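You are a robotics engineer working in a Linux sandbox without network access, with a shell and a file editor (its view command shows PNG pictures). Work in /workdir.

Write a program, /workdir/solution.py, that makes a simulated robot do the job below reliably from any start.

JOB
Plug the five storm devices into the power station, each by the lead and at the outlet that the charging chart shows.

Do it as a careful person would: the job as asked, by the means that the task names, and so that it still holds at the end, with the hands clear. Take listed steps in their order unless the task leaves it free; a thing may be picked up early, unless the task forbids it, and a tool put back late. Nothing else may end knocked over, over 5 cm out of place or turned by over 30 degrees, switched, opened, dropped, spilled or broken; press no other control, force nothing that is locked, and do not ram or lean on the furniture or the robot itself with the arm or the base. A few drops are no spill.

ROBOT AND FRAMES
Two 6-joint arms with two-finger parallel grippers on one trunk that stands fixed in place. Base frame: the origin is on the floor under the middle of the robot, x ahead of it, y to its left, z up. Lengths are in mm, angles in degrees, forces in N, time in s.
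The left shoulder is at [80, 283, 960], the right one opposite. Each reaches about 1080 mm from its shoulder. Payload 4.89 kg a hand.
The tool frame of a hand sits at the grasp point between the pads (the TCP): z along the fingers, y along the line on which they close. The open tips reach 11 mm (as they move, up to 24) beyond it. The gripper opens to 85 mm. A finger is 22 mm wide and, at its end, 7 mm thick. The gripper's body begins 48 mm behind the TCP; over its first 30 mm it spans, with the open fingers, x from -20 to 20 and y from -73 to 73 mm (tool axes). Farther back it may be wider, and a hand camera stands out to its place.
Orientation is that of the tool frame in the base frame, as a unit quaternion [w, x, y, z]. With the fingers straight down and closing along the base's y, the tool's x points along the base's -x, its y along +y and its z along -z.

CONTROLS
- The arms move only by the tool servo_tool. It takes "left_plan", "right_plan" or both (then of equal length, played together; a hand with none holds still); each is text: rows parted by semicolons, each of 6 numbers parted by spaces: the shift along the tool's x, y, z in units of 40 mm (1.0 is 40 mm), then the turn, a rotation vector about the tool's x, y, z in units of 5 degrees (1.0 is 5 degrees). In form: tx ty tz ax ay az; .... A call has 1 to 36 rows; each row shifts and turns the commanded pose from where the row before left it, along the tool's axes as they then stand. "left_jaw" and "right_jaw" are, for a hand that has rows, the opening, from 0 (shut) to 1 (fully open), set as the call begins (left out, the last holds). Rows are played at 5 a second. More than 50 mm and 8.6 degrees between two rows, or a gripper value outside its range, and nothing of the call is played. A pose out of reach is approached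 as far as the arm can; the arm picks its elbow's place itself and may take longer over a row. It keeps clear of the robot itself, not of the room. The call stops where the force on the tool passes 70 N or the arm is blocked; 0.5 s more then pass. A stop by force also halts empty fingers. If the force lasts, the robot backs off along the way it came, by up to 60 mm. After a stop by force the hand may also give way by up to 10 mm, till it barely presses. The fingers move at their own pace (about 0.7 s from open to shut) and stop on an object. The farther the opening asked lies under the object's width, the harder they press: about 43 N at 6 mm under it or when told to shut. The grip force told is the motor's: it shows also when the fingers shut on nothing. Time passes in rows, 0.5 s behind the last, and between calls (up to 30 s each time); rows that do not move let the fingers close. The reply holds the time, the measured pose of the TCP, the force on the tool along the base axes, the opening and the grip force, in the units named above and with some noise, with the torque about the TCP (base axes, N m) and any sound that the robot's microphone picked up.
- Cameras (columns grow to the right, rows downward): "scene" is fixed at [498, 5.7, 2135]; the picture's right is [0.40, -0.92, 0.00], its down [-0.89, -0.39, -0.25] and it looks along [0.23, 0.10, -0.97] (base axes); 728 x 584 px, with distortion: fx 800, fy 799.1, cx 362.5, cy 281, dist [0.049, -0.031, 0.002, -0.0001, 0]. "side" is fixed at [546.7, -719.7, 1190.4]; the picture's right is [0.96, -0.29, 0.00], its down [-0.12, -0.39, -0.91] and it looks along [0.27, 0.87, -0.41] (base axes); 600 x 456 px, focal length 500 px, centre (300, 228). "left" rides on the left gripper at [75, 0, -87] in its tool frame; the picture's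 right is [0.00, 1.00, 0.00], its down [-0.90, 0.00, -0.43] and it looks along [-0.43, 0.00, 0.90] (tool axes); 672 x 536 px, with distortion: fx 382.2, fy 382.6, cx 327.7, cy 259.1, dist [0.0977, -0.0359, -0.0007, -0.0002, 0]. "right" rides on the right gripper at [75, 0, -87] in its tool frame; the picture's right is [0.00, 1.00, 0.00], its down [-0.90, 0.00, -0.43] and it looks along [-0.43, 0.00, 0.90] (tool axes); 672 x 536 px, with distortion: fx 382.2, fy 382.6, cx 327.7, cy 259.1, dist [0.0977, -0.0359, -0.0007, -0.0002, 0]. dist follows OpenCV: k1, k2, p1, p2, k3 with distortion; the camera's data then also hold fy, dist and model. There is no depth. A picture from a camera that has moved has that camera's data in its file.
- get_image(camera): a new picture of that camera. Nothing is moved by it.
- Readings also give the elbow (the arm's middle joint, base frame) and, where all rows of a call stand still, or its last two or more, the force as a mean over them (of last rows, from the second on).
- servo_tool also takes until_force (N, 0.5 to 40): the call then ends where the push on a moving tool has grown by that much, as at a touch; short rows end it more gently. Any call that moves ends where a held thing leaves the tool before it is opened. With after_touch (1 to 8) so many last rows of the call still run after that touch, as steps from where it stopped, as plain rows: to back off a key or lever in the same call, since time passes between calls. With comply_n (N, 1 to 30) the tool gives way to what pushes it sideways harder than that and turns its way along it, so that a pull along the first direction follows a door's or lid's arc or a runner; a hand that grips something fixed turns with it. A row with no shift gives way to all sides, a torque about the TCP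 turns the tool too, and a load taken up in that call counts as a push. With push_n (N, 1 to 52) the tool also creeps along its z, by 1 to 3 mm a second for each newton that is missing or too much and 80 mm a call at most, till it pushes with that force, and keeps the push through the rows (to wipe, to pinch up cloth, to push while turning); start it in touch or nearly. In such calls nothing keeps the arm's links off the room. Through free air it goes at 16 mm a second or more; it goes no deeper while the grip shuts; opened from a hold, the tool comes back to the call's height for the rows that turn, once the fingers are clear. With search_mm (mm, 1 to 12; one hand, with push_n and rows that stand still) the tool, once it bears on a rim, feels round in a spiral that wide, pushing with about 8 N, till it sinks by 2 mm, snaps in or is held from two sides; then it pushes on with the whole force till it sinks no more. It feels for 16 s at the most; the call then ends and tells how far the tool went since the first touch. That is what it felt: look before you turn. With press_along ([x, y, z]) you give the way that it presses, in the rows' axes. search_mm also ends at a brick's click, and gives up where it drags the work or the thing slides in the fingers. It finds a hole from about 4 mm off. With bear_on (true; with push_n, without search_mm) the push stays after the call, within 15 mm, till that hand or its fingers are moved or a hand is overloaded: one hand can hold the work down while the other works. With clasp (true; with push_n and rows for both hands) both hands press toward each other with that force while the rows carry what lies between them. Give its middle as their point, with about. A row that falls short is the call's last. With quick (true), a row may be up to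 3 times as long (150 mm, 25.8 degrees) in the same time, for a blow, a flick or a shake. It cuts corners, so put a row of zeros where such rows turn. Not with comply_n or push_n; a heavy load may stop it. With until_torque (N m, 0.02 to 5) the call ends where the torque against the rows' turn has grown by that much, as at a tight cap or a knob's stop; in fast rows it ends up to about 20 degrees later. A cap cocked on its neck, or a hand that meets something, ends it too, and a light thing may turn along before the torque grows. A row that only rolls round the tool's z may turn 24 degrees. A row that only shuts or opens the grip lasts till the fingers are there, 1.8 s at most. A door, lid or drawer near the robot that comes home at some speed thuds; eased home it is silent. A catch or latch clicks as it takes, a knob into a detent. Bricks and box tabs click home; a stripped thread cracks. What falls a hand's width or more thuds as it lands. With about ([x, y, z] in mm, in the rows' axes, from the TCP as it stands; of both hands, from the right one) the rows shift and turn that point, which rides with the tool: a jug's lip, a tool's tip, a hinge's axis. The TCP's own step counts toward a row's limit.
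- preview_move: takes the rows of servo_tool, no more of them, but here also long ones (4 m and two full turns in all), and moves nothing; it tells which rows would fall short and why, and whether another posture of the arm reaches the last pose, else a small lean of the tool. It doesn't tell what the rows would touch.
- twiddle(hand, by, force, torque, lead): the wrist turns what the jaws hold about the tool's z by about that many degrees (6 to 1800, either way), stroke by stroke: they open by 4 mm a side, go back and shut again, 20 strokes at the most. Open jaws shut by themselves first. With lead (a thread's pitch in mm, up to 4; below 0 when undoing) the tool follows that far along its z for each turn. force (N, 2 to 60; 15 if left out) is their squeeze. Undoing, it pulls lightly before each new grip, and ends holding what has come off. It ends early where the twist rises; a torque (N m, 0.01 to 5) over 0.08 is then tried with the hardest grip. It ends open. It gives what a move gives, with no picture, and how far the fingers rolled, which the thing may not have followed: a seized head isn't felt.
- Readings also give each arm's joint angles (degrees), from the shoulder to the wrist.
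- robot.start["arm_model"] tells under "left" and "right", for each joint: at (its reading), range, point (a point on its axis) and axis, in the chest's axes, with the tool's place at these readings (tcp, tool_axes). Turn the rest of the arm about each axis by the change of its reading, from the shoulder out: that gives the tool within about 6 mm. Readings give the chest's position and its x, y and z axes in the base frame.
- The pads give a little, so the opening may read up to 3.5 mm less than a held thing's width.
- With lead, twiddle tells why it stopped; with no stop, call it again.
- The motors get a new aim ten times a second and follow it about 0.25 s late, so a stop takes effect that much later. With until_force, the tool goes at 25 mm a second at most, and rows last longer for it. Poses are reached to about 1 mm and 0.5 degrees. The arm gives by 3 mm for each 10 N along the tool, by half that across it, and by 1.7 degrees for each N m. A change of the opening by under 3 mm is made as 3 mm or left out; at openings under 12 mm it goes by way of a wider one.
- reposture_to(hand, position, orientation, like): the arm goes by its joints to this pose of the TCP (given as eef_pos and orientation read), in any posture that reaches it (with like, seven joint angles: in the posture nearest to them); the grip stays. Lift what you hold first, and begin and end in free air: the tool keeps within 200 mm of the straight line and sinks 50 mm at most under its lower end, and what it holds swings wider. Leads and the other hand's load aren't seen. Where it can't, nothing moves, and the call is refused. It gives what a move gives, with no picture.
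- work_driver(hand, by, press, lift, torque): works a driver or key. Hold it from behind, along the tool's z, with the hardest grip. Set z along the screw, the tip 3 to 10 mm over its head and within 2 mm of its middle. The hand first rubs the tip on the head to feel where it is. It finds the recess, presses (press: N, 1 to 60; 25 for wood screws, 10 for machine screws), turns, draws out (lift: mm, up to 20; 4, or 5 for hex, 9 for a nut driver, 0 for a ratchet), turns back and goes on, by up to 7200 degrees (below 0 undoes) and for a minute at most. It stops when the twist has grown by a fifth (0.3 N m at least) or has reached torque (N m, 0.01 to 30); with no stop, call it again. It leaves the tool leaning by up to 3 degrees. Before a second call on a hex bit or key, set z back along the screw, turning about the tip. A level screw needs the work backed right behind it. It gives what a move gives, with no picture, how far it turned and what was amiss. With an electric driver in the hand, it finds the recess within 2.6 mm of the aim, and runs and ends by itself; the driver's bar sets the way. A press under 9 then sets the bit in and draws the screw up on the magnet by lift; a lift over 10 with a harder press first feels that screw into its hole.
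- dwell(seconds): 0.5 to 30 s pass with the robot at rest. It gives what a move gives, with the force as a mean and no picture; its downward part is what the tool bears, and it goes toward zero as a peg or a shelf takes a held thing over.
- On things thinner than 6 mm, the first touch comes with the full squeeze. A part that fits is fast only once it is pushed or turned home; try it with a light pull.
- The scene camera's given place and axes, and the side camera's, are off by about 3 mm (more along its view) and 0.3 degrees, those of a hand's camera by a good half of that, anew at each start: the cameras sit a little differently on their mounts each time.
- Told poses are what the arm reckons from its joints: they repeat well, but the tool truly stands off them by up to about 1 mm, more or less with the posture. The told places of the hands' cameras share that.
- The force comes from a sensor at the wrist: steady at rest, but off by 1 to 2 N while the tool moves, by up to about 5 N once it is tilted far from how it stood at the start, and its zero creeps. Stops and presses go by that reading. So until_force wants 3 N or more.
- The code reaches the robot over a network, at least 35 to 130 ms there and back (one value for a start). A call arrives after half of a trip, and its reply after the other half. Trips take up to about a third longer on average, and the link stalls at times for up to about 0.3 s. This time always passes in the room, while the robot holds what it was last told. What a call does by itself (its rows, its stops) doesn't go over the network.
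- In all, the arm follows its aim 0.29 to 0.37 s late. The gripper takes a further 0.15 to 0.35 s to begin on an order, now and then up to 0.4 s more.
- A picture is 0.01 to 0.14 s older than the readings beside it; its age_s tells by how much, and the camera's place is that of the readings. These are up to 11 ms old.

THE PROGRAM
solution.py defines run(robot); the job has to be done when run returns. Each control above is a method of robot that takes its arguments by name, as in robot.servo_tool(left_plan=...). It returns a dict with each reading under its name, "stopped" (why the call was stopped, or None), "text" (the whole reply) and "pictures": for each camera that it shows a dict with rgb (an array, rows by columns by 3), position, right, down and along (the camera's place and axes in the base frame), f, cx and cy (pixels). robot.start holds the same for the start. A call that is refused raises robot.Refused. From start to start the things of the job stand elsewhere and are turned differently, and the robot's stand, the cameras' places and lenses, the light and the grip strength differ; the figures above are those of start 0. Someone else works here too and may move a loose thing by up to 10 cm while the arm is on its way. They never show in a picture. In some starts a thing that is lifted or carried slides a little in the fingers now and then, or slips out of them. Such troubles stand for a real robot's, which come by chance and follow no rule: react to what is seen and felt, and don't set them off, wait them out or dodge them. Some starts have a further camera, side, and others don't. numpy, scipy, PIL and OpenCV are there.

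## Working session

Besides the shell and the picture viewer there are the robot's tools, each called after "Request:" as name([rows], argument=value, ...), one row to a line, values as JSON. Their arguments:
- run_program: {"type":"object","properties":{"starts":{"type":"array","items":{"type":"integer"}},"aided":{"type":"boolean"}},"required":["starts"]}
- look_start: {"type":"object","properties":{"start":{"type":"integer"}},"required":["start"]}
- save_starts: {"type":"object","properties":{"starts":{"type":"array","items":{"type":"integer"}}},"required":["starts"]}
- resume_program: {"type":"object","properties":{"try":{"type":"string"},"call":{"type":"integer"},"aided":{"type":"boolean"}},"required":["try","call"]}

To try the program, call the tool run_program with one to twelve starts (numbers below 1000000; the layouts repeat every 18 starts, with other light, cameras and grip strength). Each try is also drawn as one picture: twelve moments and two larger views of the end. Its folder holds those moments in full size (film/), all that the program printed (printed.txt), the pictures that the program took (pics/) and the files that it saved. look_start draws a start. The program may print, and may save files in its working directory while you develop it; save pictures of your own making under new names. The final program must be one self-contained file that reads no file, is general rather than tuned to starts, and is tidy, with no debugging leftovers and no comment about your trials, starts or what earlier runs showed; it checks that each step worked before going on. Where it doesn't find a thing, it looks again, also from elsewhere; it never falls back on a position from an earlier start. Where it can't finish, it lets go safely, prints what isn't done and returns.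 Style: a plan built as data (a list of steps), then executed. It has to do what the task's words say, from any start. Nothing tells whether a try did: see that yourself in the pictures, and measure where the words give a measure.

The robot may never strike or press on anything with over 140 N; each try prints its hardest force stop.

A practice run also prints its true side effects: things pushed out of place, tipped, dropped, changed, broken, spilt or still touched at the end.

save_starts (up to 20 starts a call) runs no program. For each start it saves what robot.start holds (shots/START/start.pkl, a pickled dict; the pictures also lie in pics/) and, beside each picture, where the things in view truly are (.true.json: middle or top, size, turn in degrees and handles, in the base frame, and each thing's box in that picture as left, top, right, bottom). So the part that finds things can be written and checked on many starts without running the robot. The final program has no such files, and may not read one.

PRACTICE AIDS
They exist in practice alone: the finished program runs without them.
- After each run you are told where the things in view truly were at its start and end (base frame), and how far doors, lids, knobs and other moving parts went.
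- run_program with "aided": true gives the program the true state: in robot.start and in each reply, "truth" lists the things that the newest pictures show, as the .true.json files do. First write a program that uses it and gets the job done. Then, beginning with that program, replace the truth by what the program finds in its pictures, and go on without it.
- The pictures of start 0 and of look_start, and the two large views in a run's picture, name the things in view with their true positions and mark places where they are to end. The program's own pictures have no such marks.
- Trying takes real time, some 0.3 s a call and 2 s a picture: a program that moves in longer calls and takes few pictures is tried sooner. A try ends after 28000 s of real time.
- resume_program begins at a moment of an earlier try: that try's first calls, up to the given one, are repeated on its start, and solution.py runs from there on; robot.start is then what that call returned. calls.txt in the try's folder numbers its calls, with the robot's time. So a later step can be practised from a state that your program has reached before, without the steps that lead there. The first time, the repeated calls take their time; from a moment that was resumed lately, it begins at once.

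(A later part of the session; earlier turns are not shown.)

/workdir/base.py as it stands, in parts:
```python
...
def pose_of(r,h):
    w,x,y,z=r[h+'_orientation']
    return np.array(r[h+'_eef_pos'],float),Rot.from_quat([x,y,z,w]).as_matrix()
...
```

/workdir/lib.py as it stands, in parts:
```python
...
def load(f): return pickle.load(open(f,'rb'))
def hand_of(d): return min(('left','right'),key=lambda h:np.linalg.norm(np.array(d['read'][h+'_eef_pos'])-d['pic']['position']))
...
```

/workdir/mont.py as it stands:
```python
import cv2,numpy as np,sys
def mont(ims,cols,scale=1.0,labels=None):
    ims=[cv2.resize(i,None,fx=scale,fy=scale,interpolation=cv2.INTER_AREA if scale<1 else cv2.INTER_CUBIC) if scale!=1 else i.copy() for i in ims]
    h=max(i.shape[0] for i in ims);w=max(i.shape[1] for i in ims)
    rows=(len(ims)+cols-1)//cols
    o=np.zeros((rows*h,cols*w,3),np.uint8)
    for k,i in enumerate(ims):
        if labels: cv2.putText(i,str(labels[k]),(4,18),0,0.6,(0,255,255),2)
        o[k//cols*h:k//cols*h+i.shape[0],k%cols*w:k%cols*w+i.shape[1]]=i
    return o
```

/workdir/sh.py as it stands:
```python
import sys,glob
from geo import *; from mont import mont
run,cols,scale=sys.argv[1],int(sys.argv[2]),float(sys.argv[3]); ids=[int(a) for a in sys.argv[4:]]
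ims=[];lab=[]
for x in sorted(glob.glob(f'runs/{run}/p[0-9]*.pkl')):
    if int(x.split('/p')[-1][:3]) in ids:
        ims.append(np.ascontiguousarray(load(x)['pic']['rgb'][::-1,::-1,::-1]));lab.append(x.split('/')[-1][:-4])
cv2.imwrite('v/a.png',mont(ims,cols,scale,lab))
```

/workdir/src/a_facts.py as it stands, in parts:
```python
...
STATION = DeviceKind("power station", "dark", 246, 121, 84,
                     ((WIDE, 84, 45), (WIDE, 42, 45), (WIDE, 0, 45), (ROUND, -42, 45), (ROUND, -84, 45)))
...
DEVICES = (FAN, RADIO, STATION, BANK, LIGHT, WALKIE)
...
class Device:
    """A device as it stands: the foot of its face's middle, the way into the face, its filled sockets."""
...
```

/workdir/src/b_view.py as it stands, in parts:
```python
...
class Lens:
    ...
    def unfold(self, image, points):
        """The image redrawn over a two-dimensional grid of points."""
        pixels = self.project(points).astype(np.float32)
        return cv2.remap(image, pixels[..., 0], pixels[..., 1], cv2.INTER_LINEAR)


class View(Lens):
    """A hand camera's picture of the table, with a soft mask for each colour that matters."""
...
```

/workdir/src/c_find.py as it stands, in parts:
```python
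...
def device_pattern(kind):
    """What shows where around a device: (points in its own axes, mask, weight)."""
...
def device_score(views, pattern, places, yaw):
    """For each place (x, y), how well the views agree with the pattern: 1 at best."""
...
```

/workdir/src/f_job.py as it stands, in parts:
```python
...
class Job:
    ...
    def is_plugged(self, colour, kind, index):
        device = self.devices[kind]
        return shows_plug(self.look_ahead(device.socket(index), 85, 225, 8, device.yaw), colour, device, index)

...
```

Request:
run_program(starts=[19,34], aided=true)

```text
start 19: the program ran to its end; ended at 745 s after 437 calls; force stops 0; side effects: none; picture: runs/021_start19/film.png
truly, at the start (base frame, mm): red lead middle [718.0, 86.0, 743.0]; red wide plug middle [782.0, -142.0, 745.0], turned -179.0 degrees; red narrow plug middle [654.0, 313.0, 745.0], turned 4.0 degrees; blue lead middle [798.0, -31.0, 742.0]; blue wide plug middle [802.0, 241.0, 745.0], turned -1.0 degrees; blue narrow plug middle [795.0, -301.0, 745.0], turned 179.0 degrees; green lead middle [745.0, -113.0, 743.0]; green wide plug middle [766.0, 186.0, 745.0], turned -4.0 degrees; green narrow plug middle [721.0, -412.0, 745.0], turned 176.0 degrees; white lead middle [706.0, 83.0, 742.0]; white round plug middle [712.0, -217.0, 746.0], turned -179.0 degrees; white round plug middle [698.0, 380.0, 746.0], turned 10.0 degrees; orange lead middle [652.0, -213.0, 742.0]; orange round plug middle [678.0, 7.0, 746.0], turned -7.0 degrees; orange round plug middle [628.0, -433.0, 746.0], turned 173.0 degrees; weather radio middle [895.0, 195.0, 810.0], turned -90.0 degrees
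truly, at the end (base frame, mm): red lead middle [738.0, 83.0, 755.0]; red wide plug middle [856.0, 24.0, 786.0], turned -89.0 degrees; red narrow plug middle [855.0, 171.0, 770.0], turned -92.0 degrees; blue lead middle [747.0, -59.0, 751.0]; blue wide plug middle [856.0, -17.0, 786.0], turned -93.0 degrees; blue narrow plug middle [855.0, -206.0, 761.0], turned -90.0 degrees; green lead middle [736.0, -127.0, 747.0]; green wide plug middle [757.0, 164.0, 745.0], turned -17.0 degrees; green narrow plug middle [855.0, -360.0, 763.0], turned -92.0 degrees; white lead middle [737.0, 142.0, 754.0]; white round plug middle [856.0, -60.0, 786.0], turned -90.0 degrees; white round plug middle [857.0, 348.0, 764.0], turned -90.0 degrees; orange lead middle [745.0, -184.0, 756.0]; orange round plug middle [856.0, -102.0, 786.0], turned -90.0 degrees; orange round plug middle [856.0, -281.0, 765.0], turned -90.0 degrees
Not done: plug the green lead into outlet 3.
connected 1101111111 {'shift': '111', 'grasp': '111111111111', 'press_home': '111111111', 'survey': '1'} t 745.0 pics 77 wall 985

start 34: the program ran to its end; ended at 739 s after 422 calls; force stops 0; side effects: none; picture: runs/021_start34/film.png
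truly, at the start (base frame, mm): red lead middle [792.0, 87.0, 742.0]; red wide plug middle [792.0, -154.0, 745.0], turned 180.0 degrees; red narrow plug middle [793.0, 328.0, 745.0], turned 0.0 degrees; blue lead middle [815.0, -48.0, 742.0]; blue wide plug middle [820.0, 223.0, 745.0], turned -1.0 degrees; blue narrow plug middle [811.0, -318.0, 745.0], turned 179.0 degrees; green lead middle [694.0, -41.0, 743.0]; green wide plug middle [659.0, 257.0, 746.0], turned 9.0 degrees; green narrow plug middle [730.0, -339.0, 745.0], turned -173.0 degrees; white lead middle [670.0, 21.0, 742.0]; white round plug middle [671.0, -281.0, 746.0], turned 180.0 degrees; white round plug middle [672.0, 321.0, 746.0], turned 5.0 degrees; orange lead middle [697.0, -208.0, 742.0]; orange round plug middle [698.0, 13.0, 746.0], turned 4.0 degrees; orange round plug middle [707.0, -428.0, 746.0], turned -178.0 degrees
truly, at the end (base frame, mm): red lead middle [735.0, 115.0, 754.0]; red wide plug middle [856.0, 63.0, 786.0], turned -87.0 degrees; red narrow plug middle [854.0, 171.0, 770.0], turned -91.0 degrees; blue lead middle [727.0, -72.0, 751.0]; blue wide plug middle [856.0, 22.0, 786.0], turned -90.0 degrees; blue narrow plug middle [855.0, -189.0, 761.0], turned -90.0 degrees; green lead middle [734.0, -189.0, 753.0]; green wide plug middle [856.0, -20.0, 786.0], turned -89.0 degrees; green narrow plug middle [854.0, -384.0, 763.0], turned -92.0 degrees; white lead middle [766.0, 99.0, 761.0]; white round plug middle [856.0, -62.0, 786.0], turned -89.0 degrees; white round plug middle [856.0, 339.0, 764.0], turned -90.0 degrees; orange lead middle [747.0, -181.0, 757.0]; orange round plug middle [856.0, -103.0, 786.0], turned -91.0 degrees; orange round plug middle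 [854.0, -288.0, 766.0], turned -95.0 degrees
connected 1111111111 {'rake': '0', 'shift': '0111', 'grasp': '1111111111111', 'press_home': '1111111111', 'survey': '1'} t 739.0 pics 65 wall 1012
```

```bash
cd /workdir && cut -c1-260 runs/021_start19/log.txt
```

```text
   ! #11 left ['stopped in row 26 (left hand): the force on the tool changed by as muc'] F [0.2, 0.1, 0.7] at [659.9, 54.6, 764.4]
     touch True [659.9  54.6 740.9] [0.2 0.1 0.7]
  feel_table  -> True [#11 p3]
     table 740.9000939998119 [0.2 0.1 0.7] [array([ 3.8, -0. , -1.9]), array([-0.1,  1.2, -0.9])]
  survey  -> True [#23 p8]
     <battery fan [866.1 345.5] 3.4> <weather radio [868.5 195.1] -0.1> <power station [852.5 -21.1] 1.2> <power bank [ 865.1 -207. ] 5.2> <searchlight [ 838.5 -281.7] 0.6> <walkie-talkie [ 862.5 -359.7] -2.9>
     <red narrow [653.3 314.2] 93 fit 0.83> <red wide [ 780.4 -142.2] -87 fit 0.80> <blue wide [800.8 241.5] 87 fit 0.84> <blue narrow [ 792.7 -301.6] -89 fit 0.78> <green wide [764.3 185.5] 85 fit 0.87> <green narrow [ 720. -413.] -92 fit 0.82> <white round [
  locate  -> <battery fan [866.6 345.2] 3.7> [#26 p9]
   ! #29 left ['stopped in row 13 (left hand): the force on the tool changed by as muc'] F [0.1, 0.5, -1.2] at [853.4, 346.4, 781.5]
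     touch True [859.5 346.4 758.8] [ 0.1  0.5 -1.2]
   ! #30 left ['stopped in row 3 (left hand): the force on the tool changed by as much'] F [-0.9, 0.9, -1.2] at [854.4, 345.7, 782.4]
     touch True [860.5 345.7 759.7] [-0.9  0.9 -1.2]
  locate  -> <battery fan [871.6 347.3] 0.1> [#34 p10]
  seat battery fan -> True [#34 p10]
  locate  -> <weather radio [869.4 194.6] 0.1> [#36 p11]
   ! #39 left ['stopped in row 11 (left hand): the force on the tool changed by as muc'] F [-0.7, 0.3, -1.3] at [854.6, 194.6, 782.5]
     touch True [860.7 194.6 759.8] [-0.7  0.3 -1.3]
   ! #40 left ['stopped in row 3 (left hand): the force on the tool changed by as much'] F [-1.4, 0.4, -0.9] at [854.6, 194.6, 782.6]
     touch True [860.7 194.6 759.9] [-1.4  0.4 -0.9]
  locate  -> <weather radio [870.8 195.2] -0.2> [#44 p12]
  seat weather radio -> True [#44 p12]
  locate  -> <power station [853.5 -21.7] 1.7> [#47 p13]
   ! #50 right ['stopped in row 24 (right hand): the force on the tool changed by as mu'] F [-4.2, -0.1, 3.2] at [854.8, -21.5, 785.6]
     touch True [860.5 -21.6 762.8] [-4.2 -0.1  3.2]
   ! #51 right ['stopped in row 7 (right hand): the force on the tool changed by as muc'] F [-4.4, -0.6, 2.0] at [854.7, -21.8, 784.4]
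     touch True [860.5 -21.8 761.6] [-4.4 -0.6  2. ]
  locate  -> <power station [870.4 -54.3] 0.3> [#55 p14]
  seat power station -> True [#55 p14]
  locate  -> <power bank [ 865.7 -206.6] 3.1> [#57 p15]
   ! #60 right ['stopped in row 13 (right hand): the force on the tool changed by as mu'] F [-1.6, 0.3, 0.2] at [854.1, -206.5, 781.0]
     touch True [ 860.5 -206.5  758.4] [-1.6  0.3  0.2]
   ! #61 right ['stopped in row 3 (right hand): the force on the tool changed by as muc'] F [-1.1, 0.4, 0.0] at [854.2, -206.6, 781.0]
     touch True [ 860.5 -206.6  758.4] [-1.1  0.4  0. ]
  locate  -> <power bank [ 870.5 -205.9] 2.2> [#65 p16]
  seat power bank -> True [#65 p16]
  locate  -> <searchlight [ 839.4 -282.9] 1.4> [#67 p17]
   ! #70 right ['stopped in row 18 (right hand): the force on the tool changed by as mu'] F [-0.4, -0.4, -0.2] at [838.3, -283.0, 783.0]
     touch True [ 844.5 -282.9  760.3] [-0.4 -0.4 -0.2]
   ! #71 right ['stopped in row 4 (right hand): the force on the tool changed by as muc'] F [-0.2, 0.1, 0.0] at [841.6, -283.2, 782.8]
     touch True [ 847.8 -283.1  760.1] [-0.2  0.1  0. ]
   ! #72 right ['stopped in row 8 (right hand): the force on the tool changed by as muc'] F [-0.3, -0.5, 0.2] at [853.5, -283.1, 783.1]
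     touch True [ 859.7 -283.   760.4] [-0.3 -0.5  0.2]
   ! #73 right ['stopped in row 4 (right hand): the force on the tool changed by as muc'] F [-1.5, 0.0, -0.3] at [854.6, -283.0, 783.2]
     touch True [ 860.7 -282.9  760.5] [-1.5  0.  -0.3]
  locate  -> <searchlight [ 871.3 -281.7] 1.6> [#77 p18]
  seat searchlight -> True [#77 p18]
  locate  -> <walkie-talkie [ 862.7 -358.2] -3.3> [#79 p19]
   ! #82 right ['stopped in row 15 (right hand): the force on the tool changed by as mu'] F [-1.2, -0.7, 0.0] at [854.0, -358.6, 783.6]
     touch True [ 860.  -358.7  760.9] [-1.2 -0.7  0. ]
   ! #83 right ['stopped in row 3 (right hand): the force on the tool changed by as muc'] F [-1.0, -0.5, 0.0] at [854.3, -359.1, 783.5]
     touch True [ 860.3 -359.2  760.8] [-1.  -0.5  0. ]
  locate  -> <walkie-talkie [ 868.7 -361. ] 0.6> [#87 p20]
  seat walkie-talkie -> True [#87 p20]
== blue power station 1 #87 t 155.0
  sight  -> <power station [868.8 -59.9] -0.2> [#89 p21]
  watch  -> <blue wide [802.8 240.7] 89 fit 0.89>  [#92 p22]
     shut 18.1 [-0.3 -0.1  0. ]
  grasp left <blue wide [802.8 240.7] 89 fit 0.89> grip(-4,15,1.0,0.0) -> <hold left open 18.1 F [-0.4 -0.1  0. ]> [#98 p22]
   ! #109 left ['heard: snap'] F [-14.4, 2.7, 2.9] at [845.7, -18.2, 807.4]
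  press_home  -> True [#109 p23]
     836.7(-0,0,-1) 839.2(-0,0,-1) 840.3(-0,0,-1) 845.1(-4,1,0) 845.8(-8,1,1) 847.0(-10,1,1) 847.7(-15,2,2) 847.7(-18,3,4) 851.5(-14,3,3)*
  insert  -> True [#112 p23]
  is_plugged blue power station 1 -> True [#116 p24]
  connect  -> True [#116 p24]
== red power station 0 #116 t 210.0
  sight  -> <power station [869.9 -59.5] 0.3> [#119 p25]
  watch  -> <red wide [ 782.8 -140.8] -89 fit 0.81>  [#122 p26]
     shut 18.1 [-0.1 -0.5  1.1]
  grasp right <red wide [ 782.8 -140.8] -89 fit 0.81> grip(4,4,4.3,0) -> <hold right open 18.1 F [ 0.  -0.2  1.2]> [#128 p26]
     touch False [ 787.1 -190.   745.3] [-0.3 -0.2  0.2]
  lay_down <hold right open 26.8 F [ 0.  -0.5 -0.1]> <red wide [ 787.8 -185.8] -89 fit 0.81> -> None [#133 p26]
  shift <red wide [ 782.8 -140.8] -89 fit 0.81> <clutter top 0 against 6 deep 79 shallow 33> <power station [869.9 -59.5] 0.3> 0 -> True [#133 p26]
  watch  -> <red wide [ 787.5 -186.5] -88 fit 0.87>  [#136 p27]
     shut 18.1 [-0.9 -0.4  1.4]
  grasp right <red wide [ 787.5 -186.5] -88 fit 0.87> grip(-4,15,1.0,0.0) -> <hold right open 18.1 F [-0.9 -0.6  1.5]> [#142 p27]
   ! #153 right ['heard: snap'] F [-11.0, -3.0, 3.2] at [845.6, 24.3, 806.5]
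  press_home  -> True [#153 p28]
     838.8(-1,-1,0) 840.3(-0,-1,0) 842.7(-2,0,2) 844.3(-4,-1,4) 844.6(-8,-2,5) 845.1(-12,-3,5) 846.6(-15,-4,5) 847.4(-18,-5,5) 851.8(-11,-3,3)*
  insert  -> True [#156 p28]
  is_plugged red power station 0 -> True [#160 p29]
  connect  -> True [#160 p29]
== green power station 2 #160 t 289.6
  sight  -> None [#163 p30]
  locate  -> <power station [870.  -53.6] 1.9> [#165 p31]
   ! #168 right ['stopped in row 16 (right hand): the force on the tool changed by as mu'] F [-3.0, -2.7, 1.9] at [854.6, -54.0, 782.5]
     touch True [860.5 -54.1 759.7] [-3.  -2.7  1.9]
   ! #169 right ['stopped in row 7 (right hand): the force on the tool changed by as muc'] F [-3.8, -2.5, 1.7] at [854.6, -53.9, 782.4]
     touch True [860.5 -53.9 759.7] [-3.8 -2.5  1.7]
  locate  -> <power station [868.5 -19.5] 0.6> [#173 p32]
  seat power station -> True [#173 p32]
  sight  -> None [#175 p33]
  sight  -> None [#177 p34]
  locate  -> <power station [868.  -20.4] 1.0> [#179 p35]
   ! #182 right ['stopped in row 16 (right hand): the force on the tool changed by as mu'] F [-3.3, -0.8, -0.5] at [854.7, -19.0, 781.9]
     touch True [860.6 -19.  759.2] [-3.3 -0.8 -0.5]
   ! #183 right ['stopped in row 7 (right hand): the force on the tool changed by as muc'] F [-4.6, -1.3, 2.6] at [855.1, -18.6, 782.2]
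     touch True [860.6 -18.6 759.4] [-4.6 -1.3  2.6]
  locate  -> <power station [862.6 -27.8] 6.0> [#187 p36]
  seat power station -> True [#187 p36]
  sight  -> None [#189 p37]
  sight  -> None [#191 p38]
  locate  -> <power station [868.1 -19.9] 1.2> [#193 p39]
   ! #196 right ['stopped in row 16 (right hand): the force on the tool changed by as mu'] F [-3.3, -0.4, 0.6] at [854.6, -20.3, 782.1]
     touch True [860.4 -20.3 759.3] [-3.3 -0.4  0.6]
   ! #197 right ['stopped in row 8 (right hand): the force on the tool changed by as muc'] F [-4.9, -2.0, 2.1] at [854.9, -19.6, 782.8]
     touch True [860.4 -19.6 759.9] [-4.9 -2.   2.1]
  locate  -> <power station [868.2 -32.4] 1.6> [#201 p40]
  seat power station -> True [#201 p40]
  sight  -> None [#203 p41]
  sight  -> None [#205 p42]
  locate  -> <power station [868. -23.] 2.7> [#207 p43]
   ! #210 right ['stopped in row 16 (right hand): the force on the tool changed by as mu'] F [-5.9, -1.6, 2.4] at [854.9, -23.5, 781.8]
     touch True [860.6 -23.5 759. ] [-5.9 -1.6  2.4]
   ! #211 right ['stopped in row 8 (right hand): the force on the tool changed by as muc'] F [-4.2, -2.0, 2.3] at [855.2, -23.1, 782.0]
     touch True [860.7 -23.2 759.1] [-4.2 -2.   2.3]
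  locate  -> <power station [869.2 -20.1] 1.2> [#215 p44]
  seat power station -> True [#215 p44]
  sight  -> None [#217 p45]
  connect  -> False [#217 p45]
== white power station 3 #217 t 377.4
  sight  -> <power station [868.8 -18.1] 0.2> [#219 p46]
  watch  -> <white round [ 712.4 -216.3] -88 fit 0.74>  [#221 p47]
     shut 12.0 [ 1.8 -0.2  3.4]
  grasp right <white round [ 712.4 -216.3] -88 fit 0.74> grip(0,4,4.3,0) -> <hold right open 12.0 F [ 1.7 -0.2  2.9]> [#227 p47]
     touch False [ 678.  -220.7  745.3] [ 0.4 -0.3  0.6]
  lay_down <hold right open 19.9 F [ 0.4  0.  -0.2]> <white round [ 677.4 -221.3] -88 fit 0.74> -> None [#232 p47]
  shift <white round [ 712.4 -216.3] -88 fit 0.74> <clutter top 0 against 0 deep 105 shallow 12> <power station [868.8 -18.1] 0.2> 3 -> True [#232 p47]
  watch  -> <white round [ 678.5 -220.9] -88 fit 0.76>  [#235 p48]
     shut 12.0 [-1.3  0.   3.7]
  grasp right <white round [ 678.5 -220.9] -88 fit 0.76> grip(-4,15,1.0,0.0) -> <hold right open 12.0 F [-1.6 -0.1  3.9]> [#241 p48]
   ! #251 right ['heard: snap'] F [-9.8, -2.3, 4.4] at [845.1, -60.2, 806.2]
  press_home  -> True [#251 p49]
     840.2(0,0,0) 842.4(-0,-0,1) 843.8(-3,-1,3) 844.6(-4,-1,2) 846.1(-8,-2,3) 846.9(-11,-3,5) 849.0(-10,-2,5) 851.3(-10,-2,4)*
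  insert  -> True [#254 p49]
  is_plugged white power station 3 -> True [#257 p50]
  connect  -> True [#257 p50]
== orange power station 4 #257 t 439.1
  sight  -> <power station [868.6 -17.9] 0.2> [#259 p51]
  watch  -> <orange round [676.5   8. ] 81 fit 0.79>  [#261 p52]
     shut 12.3 [-0.6 -0.8  3.1]
  grasp right <orange round [676.5   8. ] 81 fit 0.79> grip(0,4,4.3,0) -> <hold right open 12.3 F [-0.7 -0.6  2.7]> [#267 p52]
     touch False [643.3   8.2 745.2] [ 0.4 -0.2  0.8]
  lay_down <hold right open 19.9 F [ 0.6 -0.3  0.1]> <orange round [641.5   8. ] 81 fit 0.79> -> None [#272 p52]
  shift <orange round [676.5   8. ] 81 fit 0.79> <clutter top 0 against 76 deep 113 shallow 81> <power station [868.6 -17.9] 0.2> 4 -> True [#272 p52]
  watch  -> <orange round [643.1   9. ] 84 fit 0.78>  [#275 p53]
     shut 12.0 [-0.5 -0.7  3.8]
  grasp right <orange round [643.1   9. ] 84 fit 0.78> grip(-4,15,1.0,0.0) -> <hold right open 12.0 F [-0.3 -0.4  4. ]> [#281 p53]
   ! #293 right ['heard: snap'] F [-15.2, -4.2, 6.1] at [847.1, -101.9, 806.2]
  press_home  -> True [#293 p54]
     840.8(-0,-0,-0) 842.9(-0,0,0) 844.6(-0,-2,2) 845.8(-3,-2,3) 846.8(-4,-3,4) 847.9(-8,-2,4) 848.9(-12,-4,5) 850.0(-15,-5,6) 851.9(-15,-4,6) 853.1(-15,-4,6)*
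  insert  -> True [#296 p54]
  is_plugged orange power station 4 -> True [#299 p55]
  connect  -> True [#299 p55]
== blue power bank 0 #299 t 516.3
  sight  -> <power bank [ 869.  -206.2] 0.2> [#301 p56]
  watch  -> <blue narrow [ 810.6 -304.5] -86 fit 0.85>  [#304 p57]
     shut 14.1 [-0.1  0.   0.8]
  grasp right <blue narrow [ 810.6 -304.5] -86 fit 0.85> grip(-4,15,1.0,0.0) -> <hold right open 14.1 F [-0.1  0.2  1.2]> [#310 p57]
   ! #317 right ['heard: snap'] F [-9.6, -0.9, 0.4] at [843.6, -205.8, 782.3]
  press_home  -> True [#317 p58]
     843.9(-3,-0,1) 845.0(-5,-0,1) 845.5(-8,0,2) 845.9(-11,-0,1) 849.6(-10,-1,0)*
  insert  -> True [#320 p58]
  is_plugged blue power bank 0 -> True [#323 p59]
  connect  -> True [#323 p59]
== red weather radio 0 #323 t 553.8
  sight  -> <weather radio [869.8 195.4] -0.2> [#326 p60]
  watch  -> <red narrow [666.2 273.5] 95 fit 0.85>  [#330 p62]
     shut 14.1 [ 0.  -0.3 -0.1]
  grasp left <red narrow [666.2 273.5] 95 fit 0.85> grip(-4,15,1.0,0.0) -> <hold left open 14.1 F [-0.1 -0.5  0. ]> [#336 p62]
   ! #345 left ['heard: snap'] F [-7.9, 0.6, -0.4] at [845.9, 170.4, 792.4]
  press_home  -> True [#345 p63]
     842.7(-0,0,-1) 845.1(-0,0,-2) 846.7(-2,1,-2) 847.5(-6,-0,-1) 848.6(-8,0,-1) 850.6(-8,1,-1) 851.9(-8,1,-0)*
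  insert  -> True [#348 p63]
  is_plugged red weather radio 0 -> True [#351 p64]
  connect  -> True [#351 p64]
== green walkie-talkie 0 #351 t 601.0
  sight  -> <walkie-talkie [ 868.5 -361.2] -0.9> [#354 p65]
  watch  -> <green narrow [ 721.3 -390.7] -89 fit 0.86>  [#357 p66]
     shut 14.1 [-0.3  0.   1.3]
  grasp right <green narrow [ 721.3 -390.7] -89 fit 0.86> grip(-4,15,1.0,0.0) -> <hold right open 14.1 F [-0.6 -0.1  1.2]> [#363 p66]
   ! #371 right ['heard: snap'] F [-9.6, 0.5, 3.3] at [844.7, -360.5, 783.4]
  press_home  -> True [#371 p67]
     843.4(-1,-0,0) 845.1(-3,0,0) 845.8(-6,0,2) 847.2(-9,-1,1) 848.9(-9,-0,3) 850.8(-10,0,3)*
  insert  -> True [#374 p67]
  is_plugged green walkie-talkie 0 -> True [#377 p68]
  connect  -> True [#377 p68]
== white battery fan 0 #377 t 645.0
  sight  -> <battery fan [869.7 347.5] 0.1> [#380 p69]
  watch  -> <white round [698.8 361.9] 91 fit 0.83>  [#383 p70]
     shut 12.0 [ 0.2 -0.6 -0.3]
  grasp left <white round [698.8 361.9] 91 fit 0.83> grip(-4,15,1.0,0.0) -> <hold left open 12.0 F [ 0.2 -0.6 -0.2]> [#389 p70]
   ! #401 left ['heard: snap'] F [-16.9, -0.4, 4.0] at [847.2, 347.7, 786.1]
  press_home  -> True [#401 p71]
     839.9(0,0,-1) 841.8(-0,0,-1) 844.0(-0,-1,0) 844.9(-4,0,1) 845.8(-7,1,2) 847.1(-11,-0,2) 847.7(-14,0,4) 848.5(-17,0,3) 850.6(-16,-1,3) 853.1(-17,-0,4)*
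  insert  -> True [#404 p71]
  is_plugged white battery fan 0 -> True [#407 p72]
  connect  -> True [#407 p72]
== orange searchlight 0 #407 t 693.6
  sight  -> <searchlight [ 869.  -281.2] 0.6> [#410 p73]
  watch  -> <orange round [ 626.1 -397.9] -82 fit 0.77>  [#415 p75]
     shut 12.0 [-1.5  1.8  5.8]
  grasp right <orange round [ 626.1 -397.9] -82 fit 0.77> grip(-4,15,1.0,0.0) -> <hold right open 12.0 F [0.8 1.2 5.6]> [#421 p75]
   ! #430 right ['heard: snap'] F [-15.0, 0.1, 2.6] at [842.9, -281.1, 785.7]
  press_home  -> True [#430 p76]
     840.9(-2,1,1) 841.8(-6,0,1) 842.7(-8,1,1) 843.6(-12,-1,2) 844.2(-15,-1,3) 845.0(-19,-1,4) 848.8(-15,0,3)*
  insert  -> True [#433 p76]
  is_plugged orange searchlight 0 -> True [#436 p77]
  connect  -> True [#436 p77]
```

View /workdir/runs/021_start19/film.png

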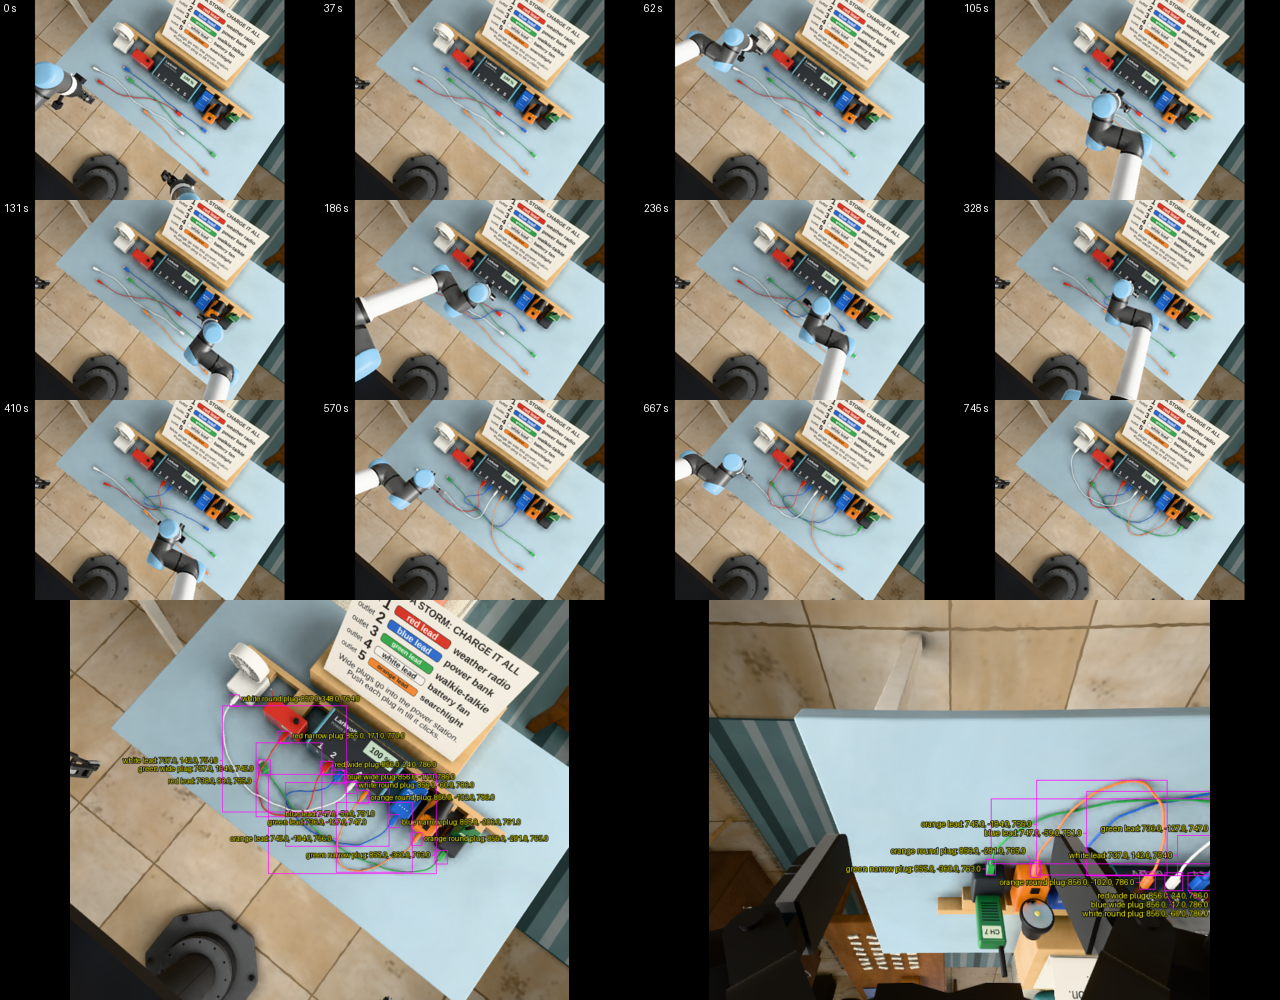

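```bash
cd /workdir && cat > lg.py <<'E'
import sys,re
# lg.py RUN [from_marker [to_marker]] : compact log
L=open(f'runs/{sys.argv[1]}/log.txt').read().split('\n')
full='-f' in sys.argv; a=[x for x in sys.argv[2:] if x!='-f']
on=not a
for l in L:
    if a and a[0] in l and l.startswith('=='): on=True
    elif on and len(a)>1 and a[1] in l and l.startswith('=='): break
    if not on: continue
    if not full:
        if re.match(r"\s+(! #\d+ \w+ \['(heard: snap'\]|stopped in row \d+ \(\w+ hand\): the force on the tool changed)|touch|shut|locate  -> <|insert  -> True|is_plugged.*True|connect  -> True|press_home  -> True|lay_down|seat .*True|sight  -> <)",l): continue
    l=re.sub(r'<power station[^>]*> \d ->','->',l); l=re.sub(r'\s+',' ',l).replace('[ ','[')
    if l.lstrip().startswith('grasp'): l=re.sub(r'<\w+ (wide|narrow|round)[^>]*> ','',l)
    print(l[:330])
E
python lg.py 021_start34; python sh.py 021_start19 3 0.6 14 21 29
```

```text
 feel_table -> True [#11 p3]
 table 740.200046999906 [0.1 0.1 0. ] [array([-0.7, 0.2, -2. ]), array([-0.3, 0.4, -0.5])]
 survey -> True [#23 p8]
 <battery fan [842.6 338.3] 4.9> <weather radio [868.6 195.9] 0.7> <power station [864.4 -17.1] -1.0> <power bank [853.8 -188.1] -4.7> <searchlight [858.7 -286.1] -9.3> <walkie-talkie [850.4 -379.8] -5.5>
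 <red wide [791. -151.2] -87 fit 0.82> <red narrow [790.9 329.1] 88 fit 0.74> <blue wide [818.1 224.7] 86 fit 0.85> <blue narrow [806.7 -318. ] -89 fit 0.82> <green wide [658.8 257.8] 98 fit 0.87> <green narrow [727.1 -338.3] -81 fit 0.83> <white round [669.5 -280.4] -88 fit 0.72> <white round [672.2 321.8] 93 fit 0.70> <orange 
== blue power station 1 #85 t 153.9
 watch -> <blue wide [820.2 224.2] 88 fit 0.87> [#90 p22]
 shift <blue wide [820.2 224.2] 88 fit 0.87> <clutter top 0 against 0 deep 0 shallow 0> -> False [#90 p22]
 rake <blue wide [820.2 224.2] 88 fit 0.87> -> None [#95 p22]
 watch -> <blue wide [800.5 223.1] 93 fit 0.88> [#98 p23]
 grasp left grip(-12,4,4.3,180) -> <hold left open 18.1 F [-0.1 0. -0.6]> [#104 p23]
 shift <blue wide [800.5 223.1] 93 fit 0.88> <clutter top 0 against 40 deep 97 shallow 70> -> True [#109 p23]
 watch -> <blue wide [754.5 223.9] 93 fit 0.88> [#112 p24]
 grasp left grip(-4,15,1.0,0.0) -> <hold left open 18.1 F [-0.7 0.8 -0.5]> [#118 p24]
 839.1(0,0,-1) 841.1(0,0,-1) 843.0(0,0,-1) 844.5(-2,0,-2) 845.7(-6,1,-0) 846.4(-10,-0,0) 847.5(-12,0,1) 847.9(-16,1,1) 849.0(-19,2,1) 849.0(-25,3,2) 853.1(-18,-0,1)*
== red power station 0 #137 t 249.1
 watch -> <red wide [791.3 -153.7] -90 fit 0.87> [#142 p28]
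 grasp right grip(4,4,4.3,180) -> <hold right open 18.1 F [-0.2 -0.4 -0.2]> [#148 p28]
 shift <red wide [791.3 -153.7] -90 fit 0.87> <clutter top 0 against 0 deep 119 shallow 14> -> True [#153 p28]
 watch -> <red wide [754.7 -154.1] -90 fit 0.88> [#157 p29]
 grasp left grip(-4,8,4.3,0.0) -> <hold left open 18.1 F [0.3 -0.1 -0.9]> [#163 p29]
 839.3(0,0,-1) 841.0(0,0,-1) 843.0(-0,-0,-1) 844.3(-4,1,2) 845.0(-8,1,3) 846.2(-10,0,3) 846.9(-14,1,4) 850.6(-9,-0,2)*
== green power station 2 #179 t 327.9
 watch -> <green wide [659.1 258.8] 99 fit 0.88> [#185 p33]
 grasp right grip(-4,8,4.3,0.0) -> <hold right open 18.1 F [0.5 -0.4 0.2]> [#192 p33]
 838.9(-1,-0,-0) 841.7(-0,-1,-0) 843.0(-0,-1,-0) 844.5(-2,0,2) 846.0(-5,-1,2) 846.5(-10,-2,4) 847.7(-11,-2,4) 849.0(-15,-3,5) 849.2(-18,-4,5) 852.8(-14,-2,4)*
== white power station 3 #211 t 389.7
 watch -> <white round [669.6 -279.7] -90 fit 0.83> [#215 p37]
 grasp right grip(-4,15,1.0,0.0) -> <hold right open 12.0 F [-0.7 0.5 0.9]> [#221 p37]
 838.3(-1,-0,-0) 839.7(-1,-0,0) 841.6(-1,-1,0) 843.3(-3,-2,1) 844.2(-6,-2,2) 845.2(-9,-1,2) 846.0(-13,-2,3) 846.7(-16,-4,5) 848.5(-17,-4,5) 851.0(-17,-2,4)*
== orange power station 4 #239 t 433.5
 watch -> <orange round [694.3 14. ] 88 fit 0.75> [#243 p41]
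 grasp right grip(0,4,4.3,0) -> <hold right open 12.0 F [-0.4 -0.7 0.1]> [#249 p41]
 shift <orange round [694.3 14. ] 88 fit 0.75> <clutter top 0 against 76 deep 133 shallow 102> -> True [#254 p41]
 watch -> <orange round [664.7 -26.4] 100 fit 0.74> [#257 p42]
 grasp right grip(-4,15,1.0,0.0) -> <hold right open 12.0 F [0.7 -0.6 0.1]> [#263 p42]
 838.3(-1,-1,-0) 840.4(-3,-2,0) 841.7(-5,-3,-0) 842.7(-8,-3,0) 843.5(-10,-3,1) 844.4(-15,-3,2) 845.0(-18,-5,2) 847.3(-17,-4,2) 849.2(-17,-4,2)*
== blue power bank 0 #280 t 508.6
 watch -> <blue narrow [815.9 -295.7] -74 fit 0.87> [#285 p46]
 grasp right grip(-4,15,1.0,0.0) -> <hold right open 14.1 F [-0.5 0.5 1. ]> [#291 p46]
 842.1(-1,0,-0) 843.7(-2,0,0) 845.1(-4,0,-0) 845.7(-9,-1,0) 846.6(-12,-2,1) 847.0(-18,-2,4) 850.2(-13,-3,3)*
== red weather radio 0 #306 t 548.3
 watch -> <red narrow [792.9 315.8] 62 fit 0.86> [#311 p50]
 grasp left grip(-4,15,1.0,0.0) -> <hold left open 14.1 F [-0.2 1.2 -0.8]> [#317 p50]
 842.0(0,1,-1) 843.8(0,0,-1) 846.0(0,0,0) 847.2(-2,-0,-0) 848.2(-6,0,0) 848.8(-8,-0,0) 850.3(-11,-0,1) 853.0(-9,-1,0)*
== green walkie-talkie 0 #333 t 593.3
 watch -> <green narrow [727.1 -324.2] -75 fit 0.88> [#339 p54]
 grasp right grip(-4,15,1.0,0.0) -> <hold right open 14.1 F [-0.2 1. 0.6]> [#345 p54]
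 842.4(-1,-0,0) 844.3(-2,0,1) 845.5(-3,-1,0) 846.7(-7,-1,1) 847.5(-11,-2,1) 849.0(-12,-2,1) 851.4(-10,-2,1)*
== white battery fan 0 #360 t 638.3
 watch -> <white round [668.7 287.8] 77 fit 0.83> [#368 p59]
 grasp left grip(-4,15,1.0,0.0) -> <hold left open 12.0 F [-0.4 1.1 -0.4]> [#374 p59]
 838.2(-0,0,-1) 840.1(0,0,-1) 841.8(0,0,-1) 843.6(0,0,-1) 845.6(-1,2,-1) 846.7(-3,0,-0) 848.1(-5,0,-0) 849.4(-8,0,0) 851.5(-8,-1,0) 853.4(-8,0,1)*
== orange searchlight 0 #392 t 688.5
 watch -> <orange round [699.9 -413.9] -82 fit 0.85> [#398 p63]
 grasp right grip(-4,15,1.0,0.0) -> <hold right open 12.0 F [-0.6 -0.5 0.8]> [#404 p63]
 838.5(-1,-1,-0) 839.8(-4,-2,5) 841.0(-4,0,2) 842.2(-8,-2,3) 843.4(-11,-2,4) 844.1(-14,-2,4) 844.6(-18,-2,5) 847.0(-18,-2,5) 849.0(-17,-1,5)*
```

View /workdir/v/a.png

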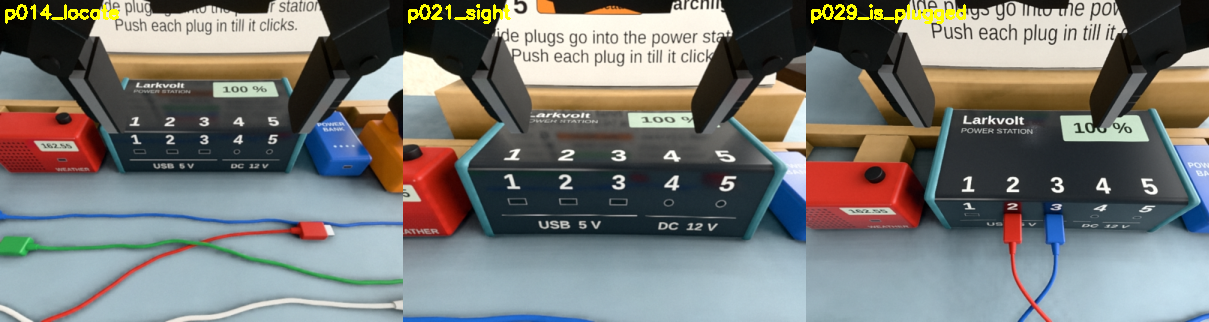

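```bash
cd /workdir && cat >> lib.py <<'E'
def vw(x):
    """view, devices, record of a picture saved by the dev wrapper"""
    if '/' not in x[5:] or not x.endswith('.pkl'): x=glob.glob(x+'*.pkl')[0]
    d=load(x); h=hand_of(d)
    v=View(d['pic'],pose_of(d['read'],h)[1]@d['mount'][h],d['table'],d['read'][h+'_opening']>80)
    D={}
    for n,f,y,t in d['devices']:
        k=[k for k in DEVICES if k.name==n][0]; D[k]=Device(k,f,y,t)
    return v,D,d
def bgr(v): return (np.clip(v.rgb[...,::-1],0,1)*255).astype(np.uint8).copy()
E
cat > t1.py <<'E'
from lib import *
v,D,d=vw('runs/021_start19/p014')
pat=device_pattern(STATION)
for y in range(-62,0,4):
    pl=np.array([[870.,y]])
    print(y,[round(float(device_score([v],[p],pl,0)[0]),2) for p in pat],round(float(device_score([v],pat,pl,0)[0]),2))
ys,zs=np.arange(150,-190,-.3),np.arange(835,730,-.3)
Z,Y=np.meshgrid(zs,ys,indexing='ij'); pl=np.stack([0*Y+870,Y,Z],-1)
ims=[v.unfold(bgr(v),pl)]+[cv2.cvtColor((v.unfold(v.masks[m],pl)*255).astype(np.uint8),8) for m in ('teal','dark')]
cv2.imwrite('v/a.png',cv2.resize(np.vstack(ims),None,fx=.7,fy=.7))
hsv=cv2.cvtColor(v.unfold(v.rgb,pl),cv2.COLOR_RGB2HSV)
for y in (101,97,93,60,0,-100,-134,-138,-141): print(y,np.round(hsv[int((835-770)/.3),int((150-y)/.3)],2))
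E
python t1.py
```

```text
-62 [0.28, -0.01, 0.33, 0.0, 0.0] 0.6
-58 [0.29, -0.0, 0.35, 0.01, 0.0] 0.64
-54 [0.29, -0.0, 0.35, 0.01, 0.0] 0.65
-50 [0.29, -0.0, 0.35, 0.01, -0.0] 0.65
-46 [0.29, -0.0, 0.34, 0.01, -0.0] 0.64
-42 [0.29, -0.0, 0.35, 0.0, -0.0] 0.64
-38 [0.29, -0.0, 0.35, 0.0, -0.0] 0.63
-34 [0.29, -0.0, 0.36, 0.01, -0.02] 0.64
-30 [0.29, -0.0, 0.37, 0.02, -0.04] 0.64
-26 [0.29, -0.0, 0.37, 0.04, -0.05] 0.66
-22 [0.29, -0.0, 0.36, 0.12, -0.03] 0.75
-18 [0.29, -0.0, 0.36, 0.17, -0.01] 0.81
-14 [0.29, -0.0, 0.37, 0.09, -0.03] 0.73
-10 [0.29, -0.0, 0.37, 0.01, -0.05] 0.63
-6 [0.29, -0.0, 0.37, 0.0, -0.02] 0.64
-2 [0.29, -0.0, 0.35, 0.0, -0.0] 0.64
101 [195.1    0.61   0.38]
97 [194.5    0.58   0.46]
93 [202.68   0.62   0.16]
60 [208.57   0.18   0.35]
0 [210.83   0.19   0.35]
-100 [208.64   0.24   0.31]
-134 [194.36   0.61   0.38]
-138 [194.4    0.55   0.46]
-141 [197.84   0.62   0.28]
```

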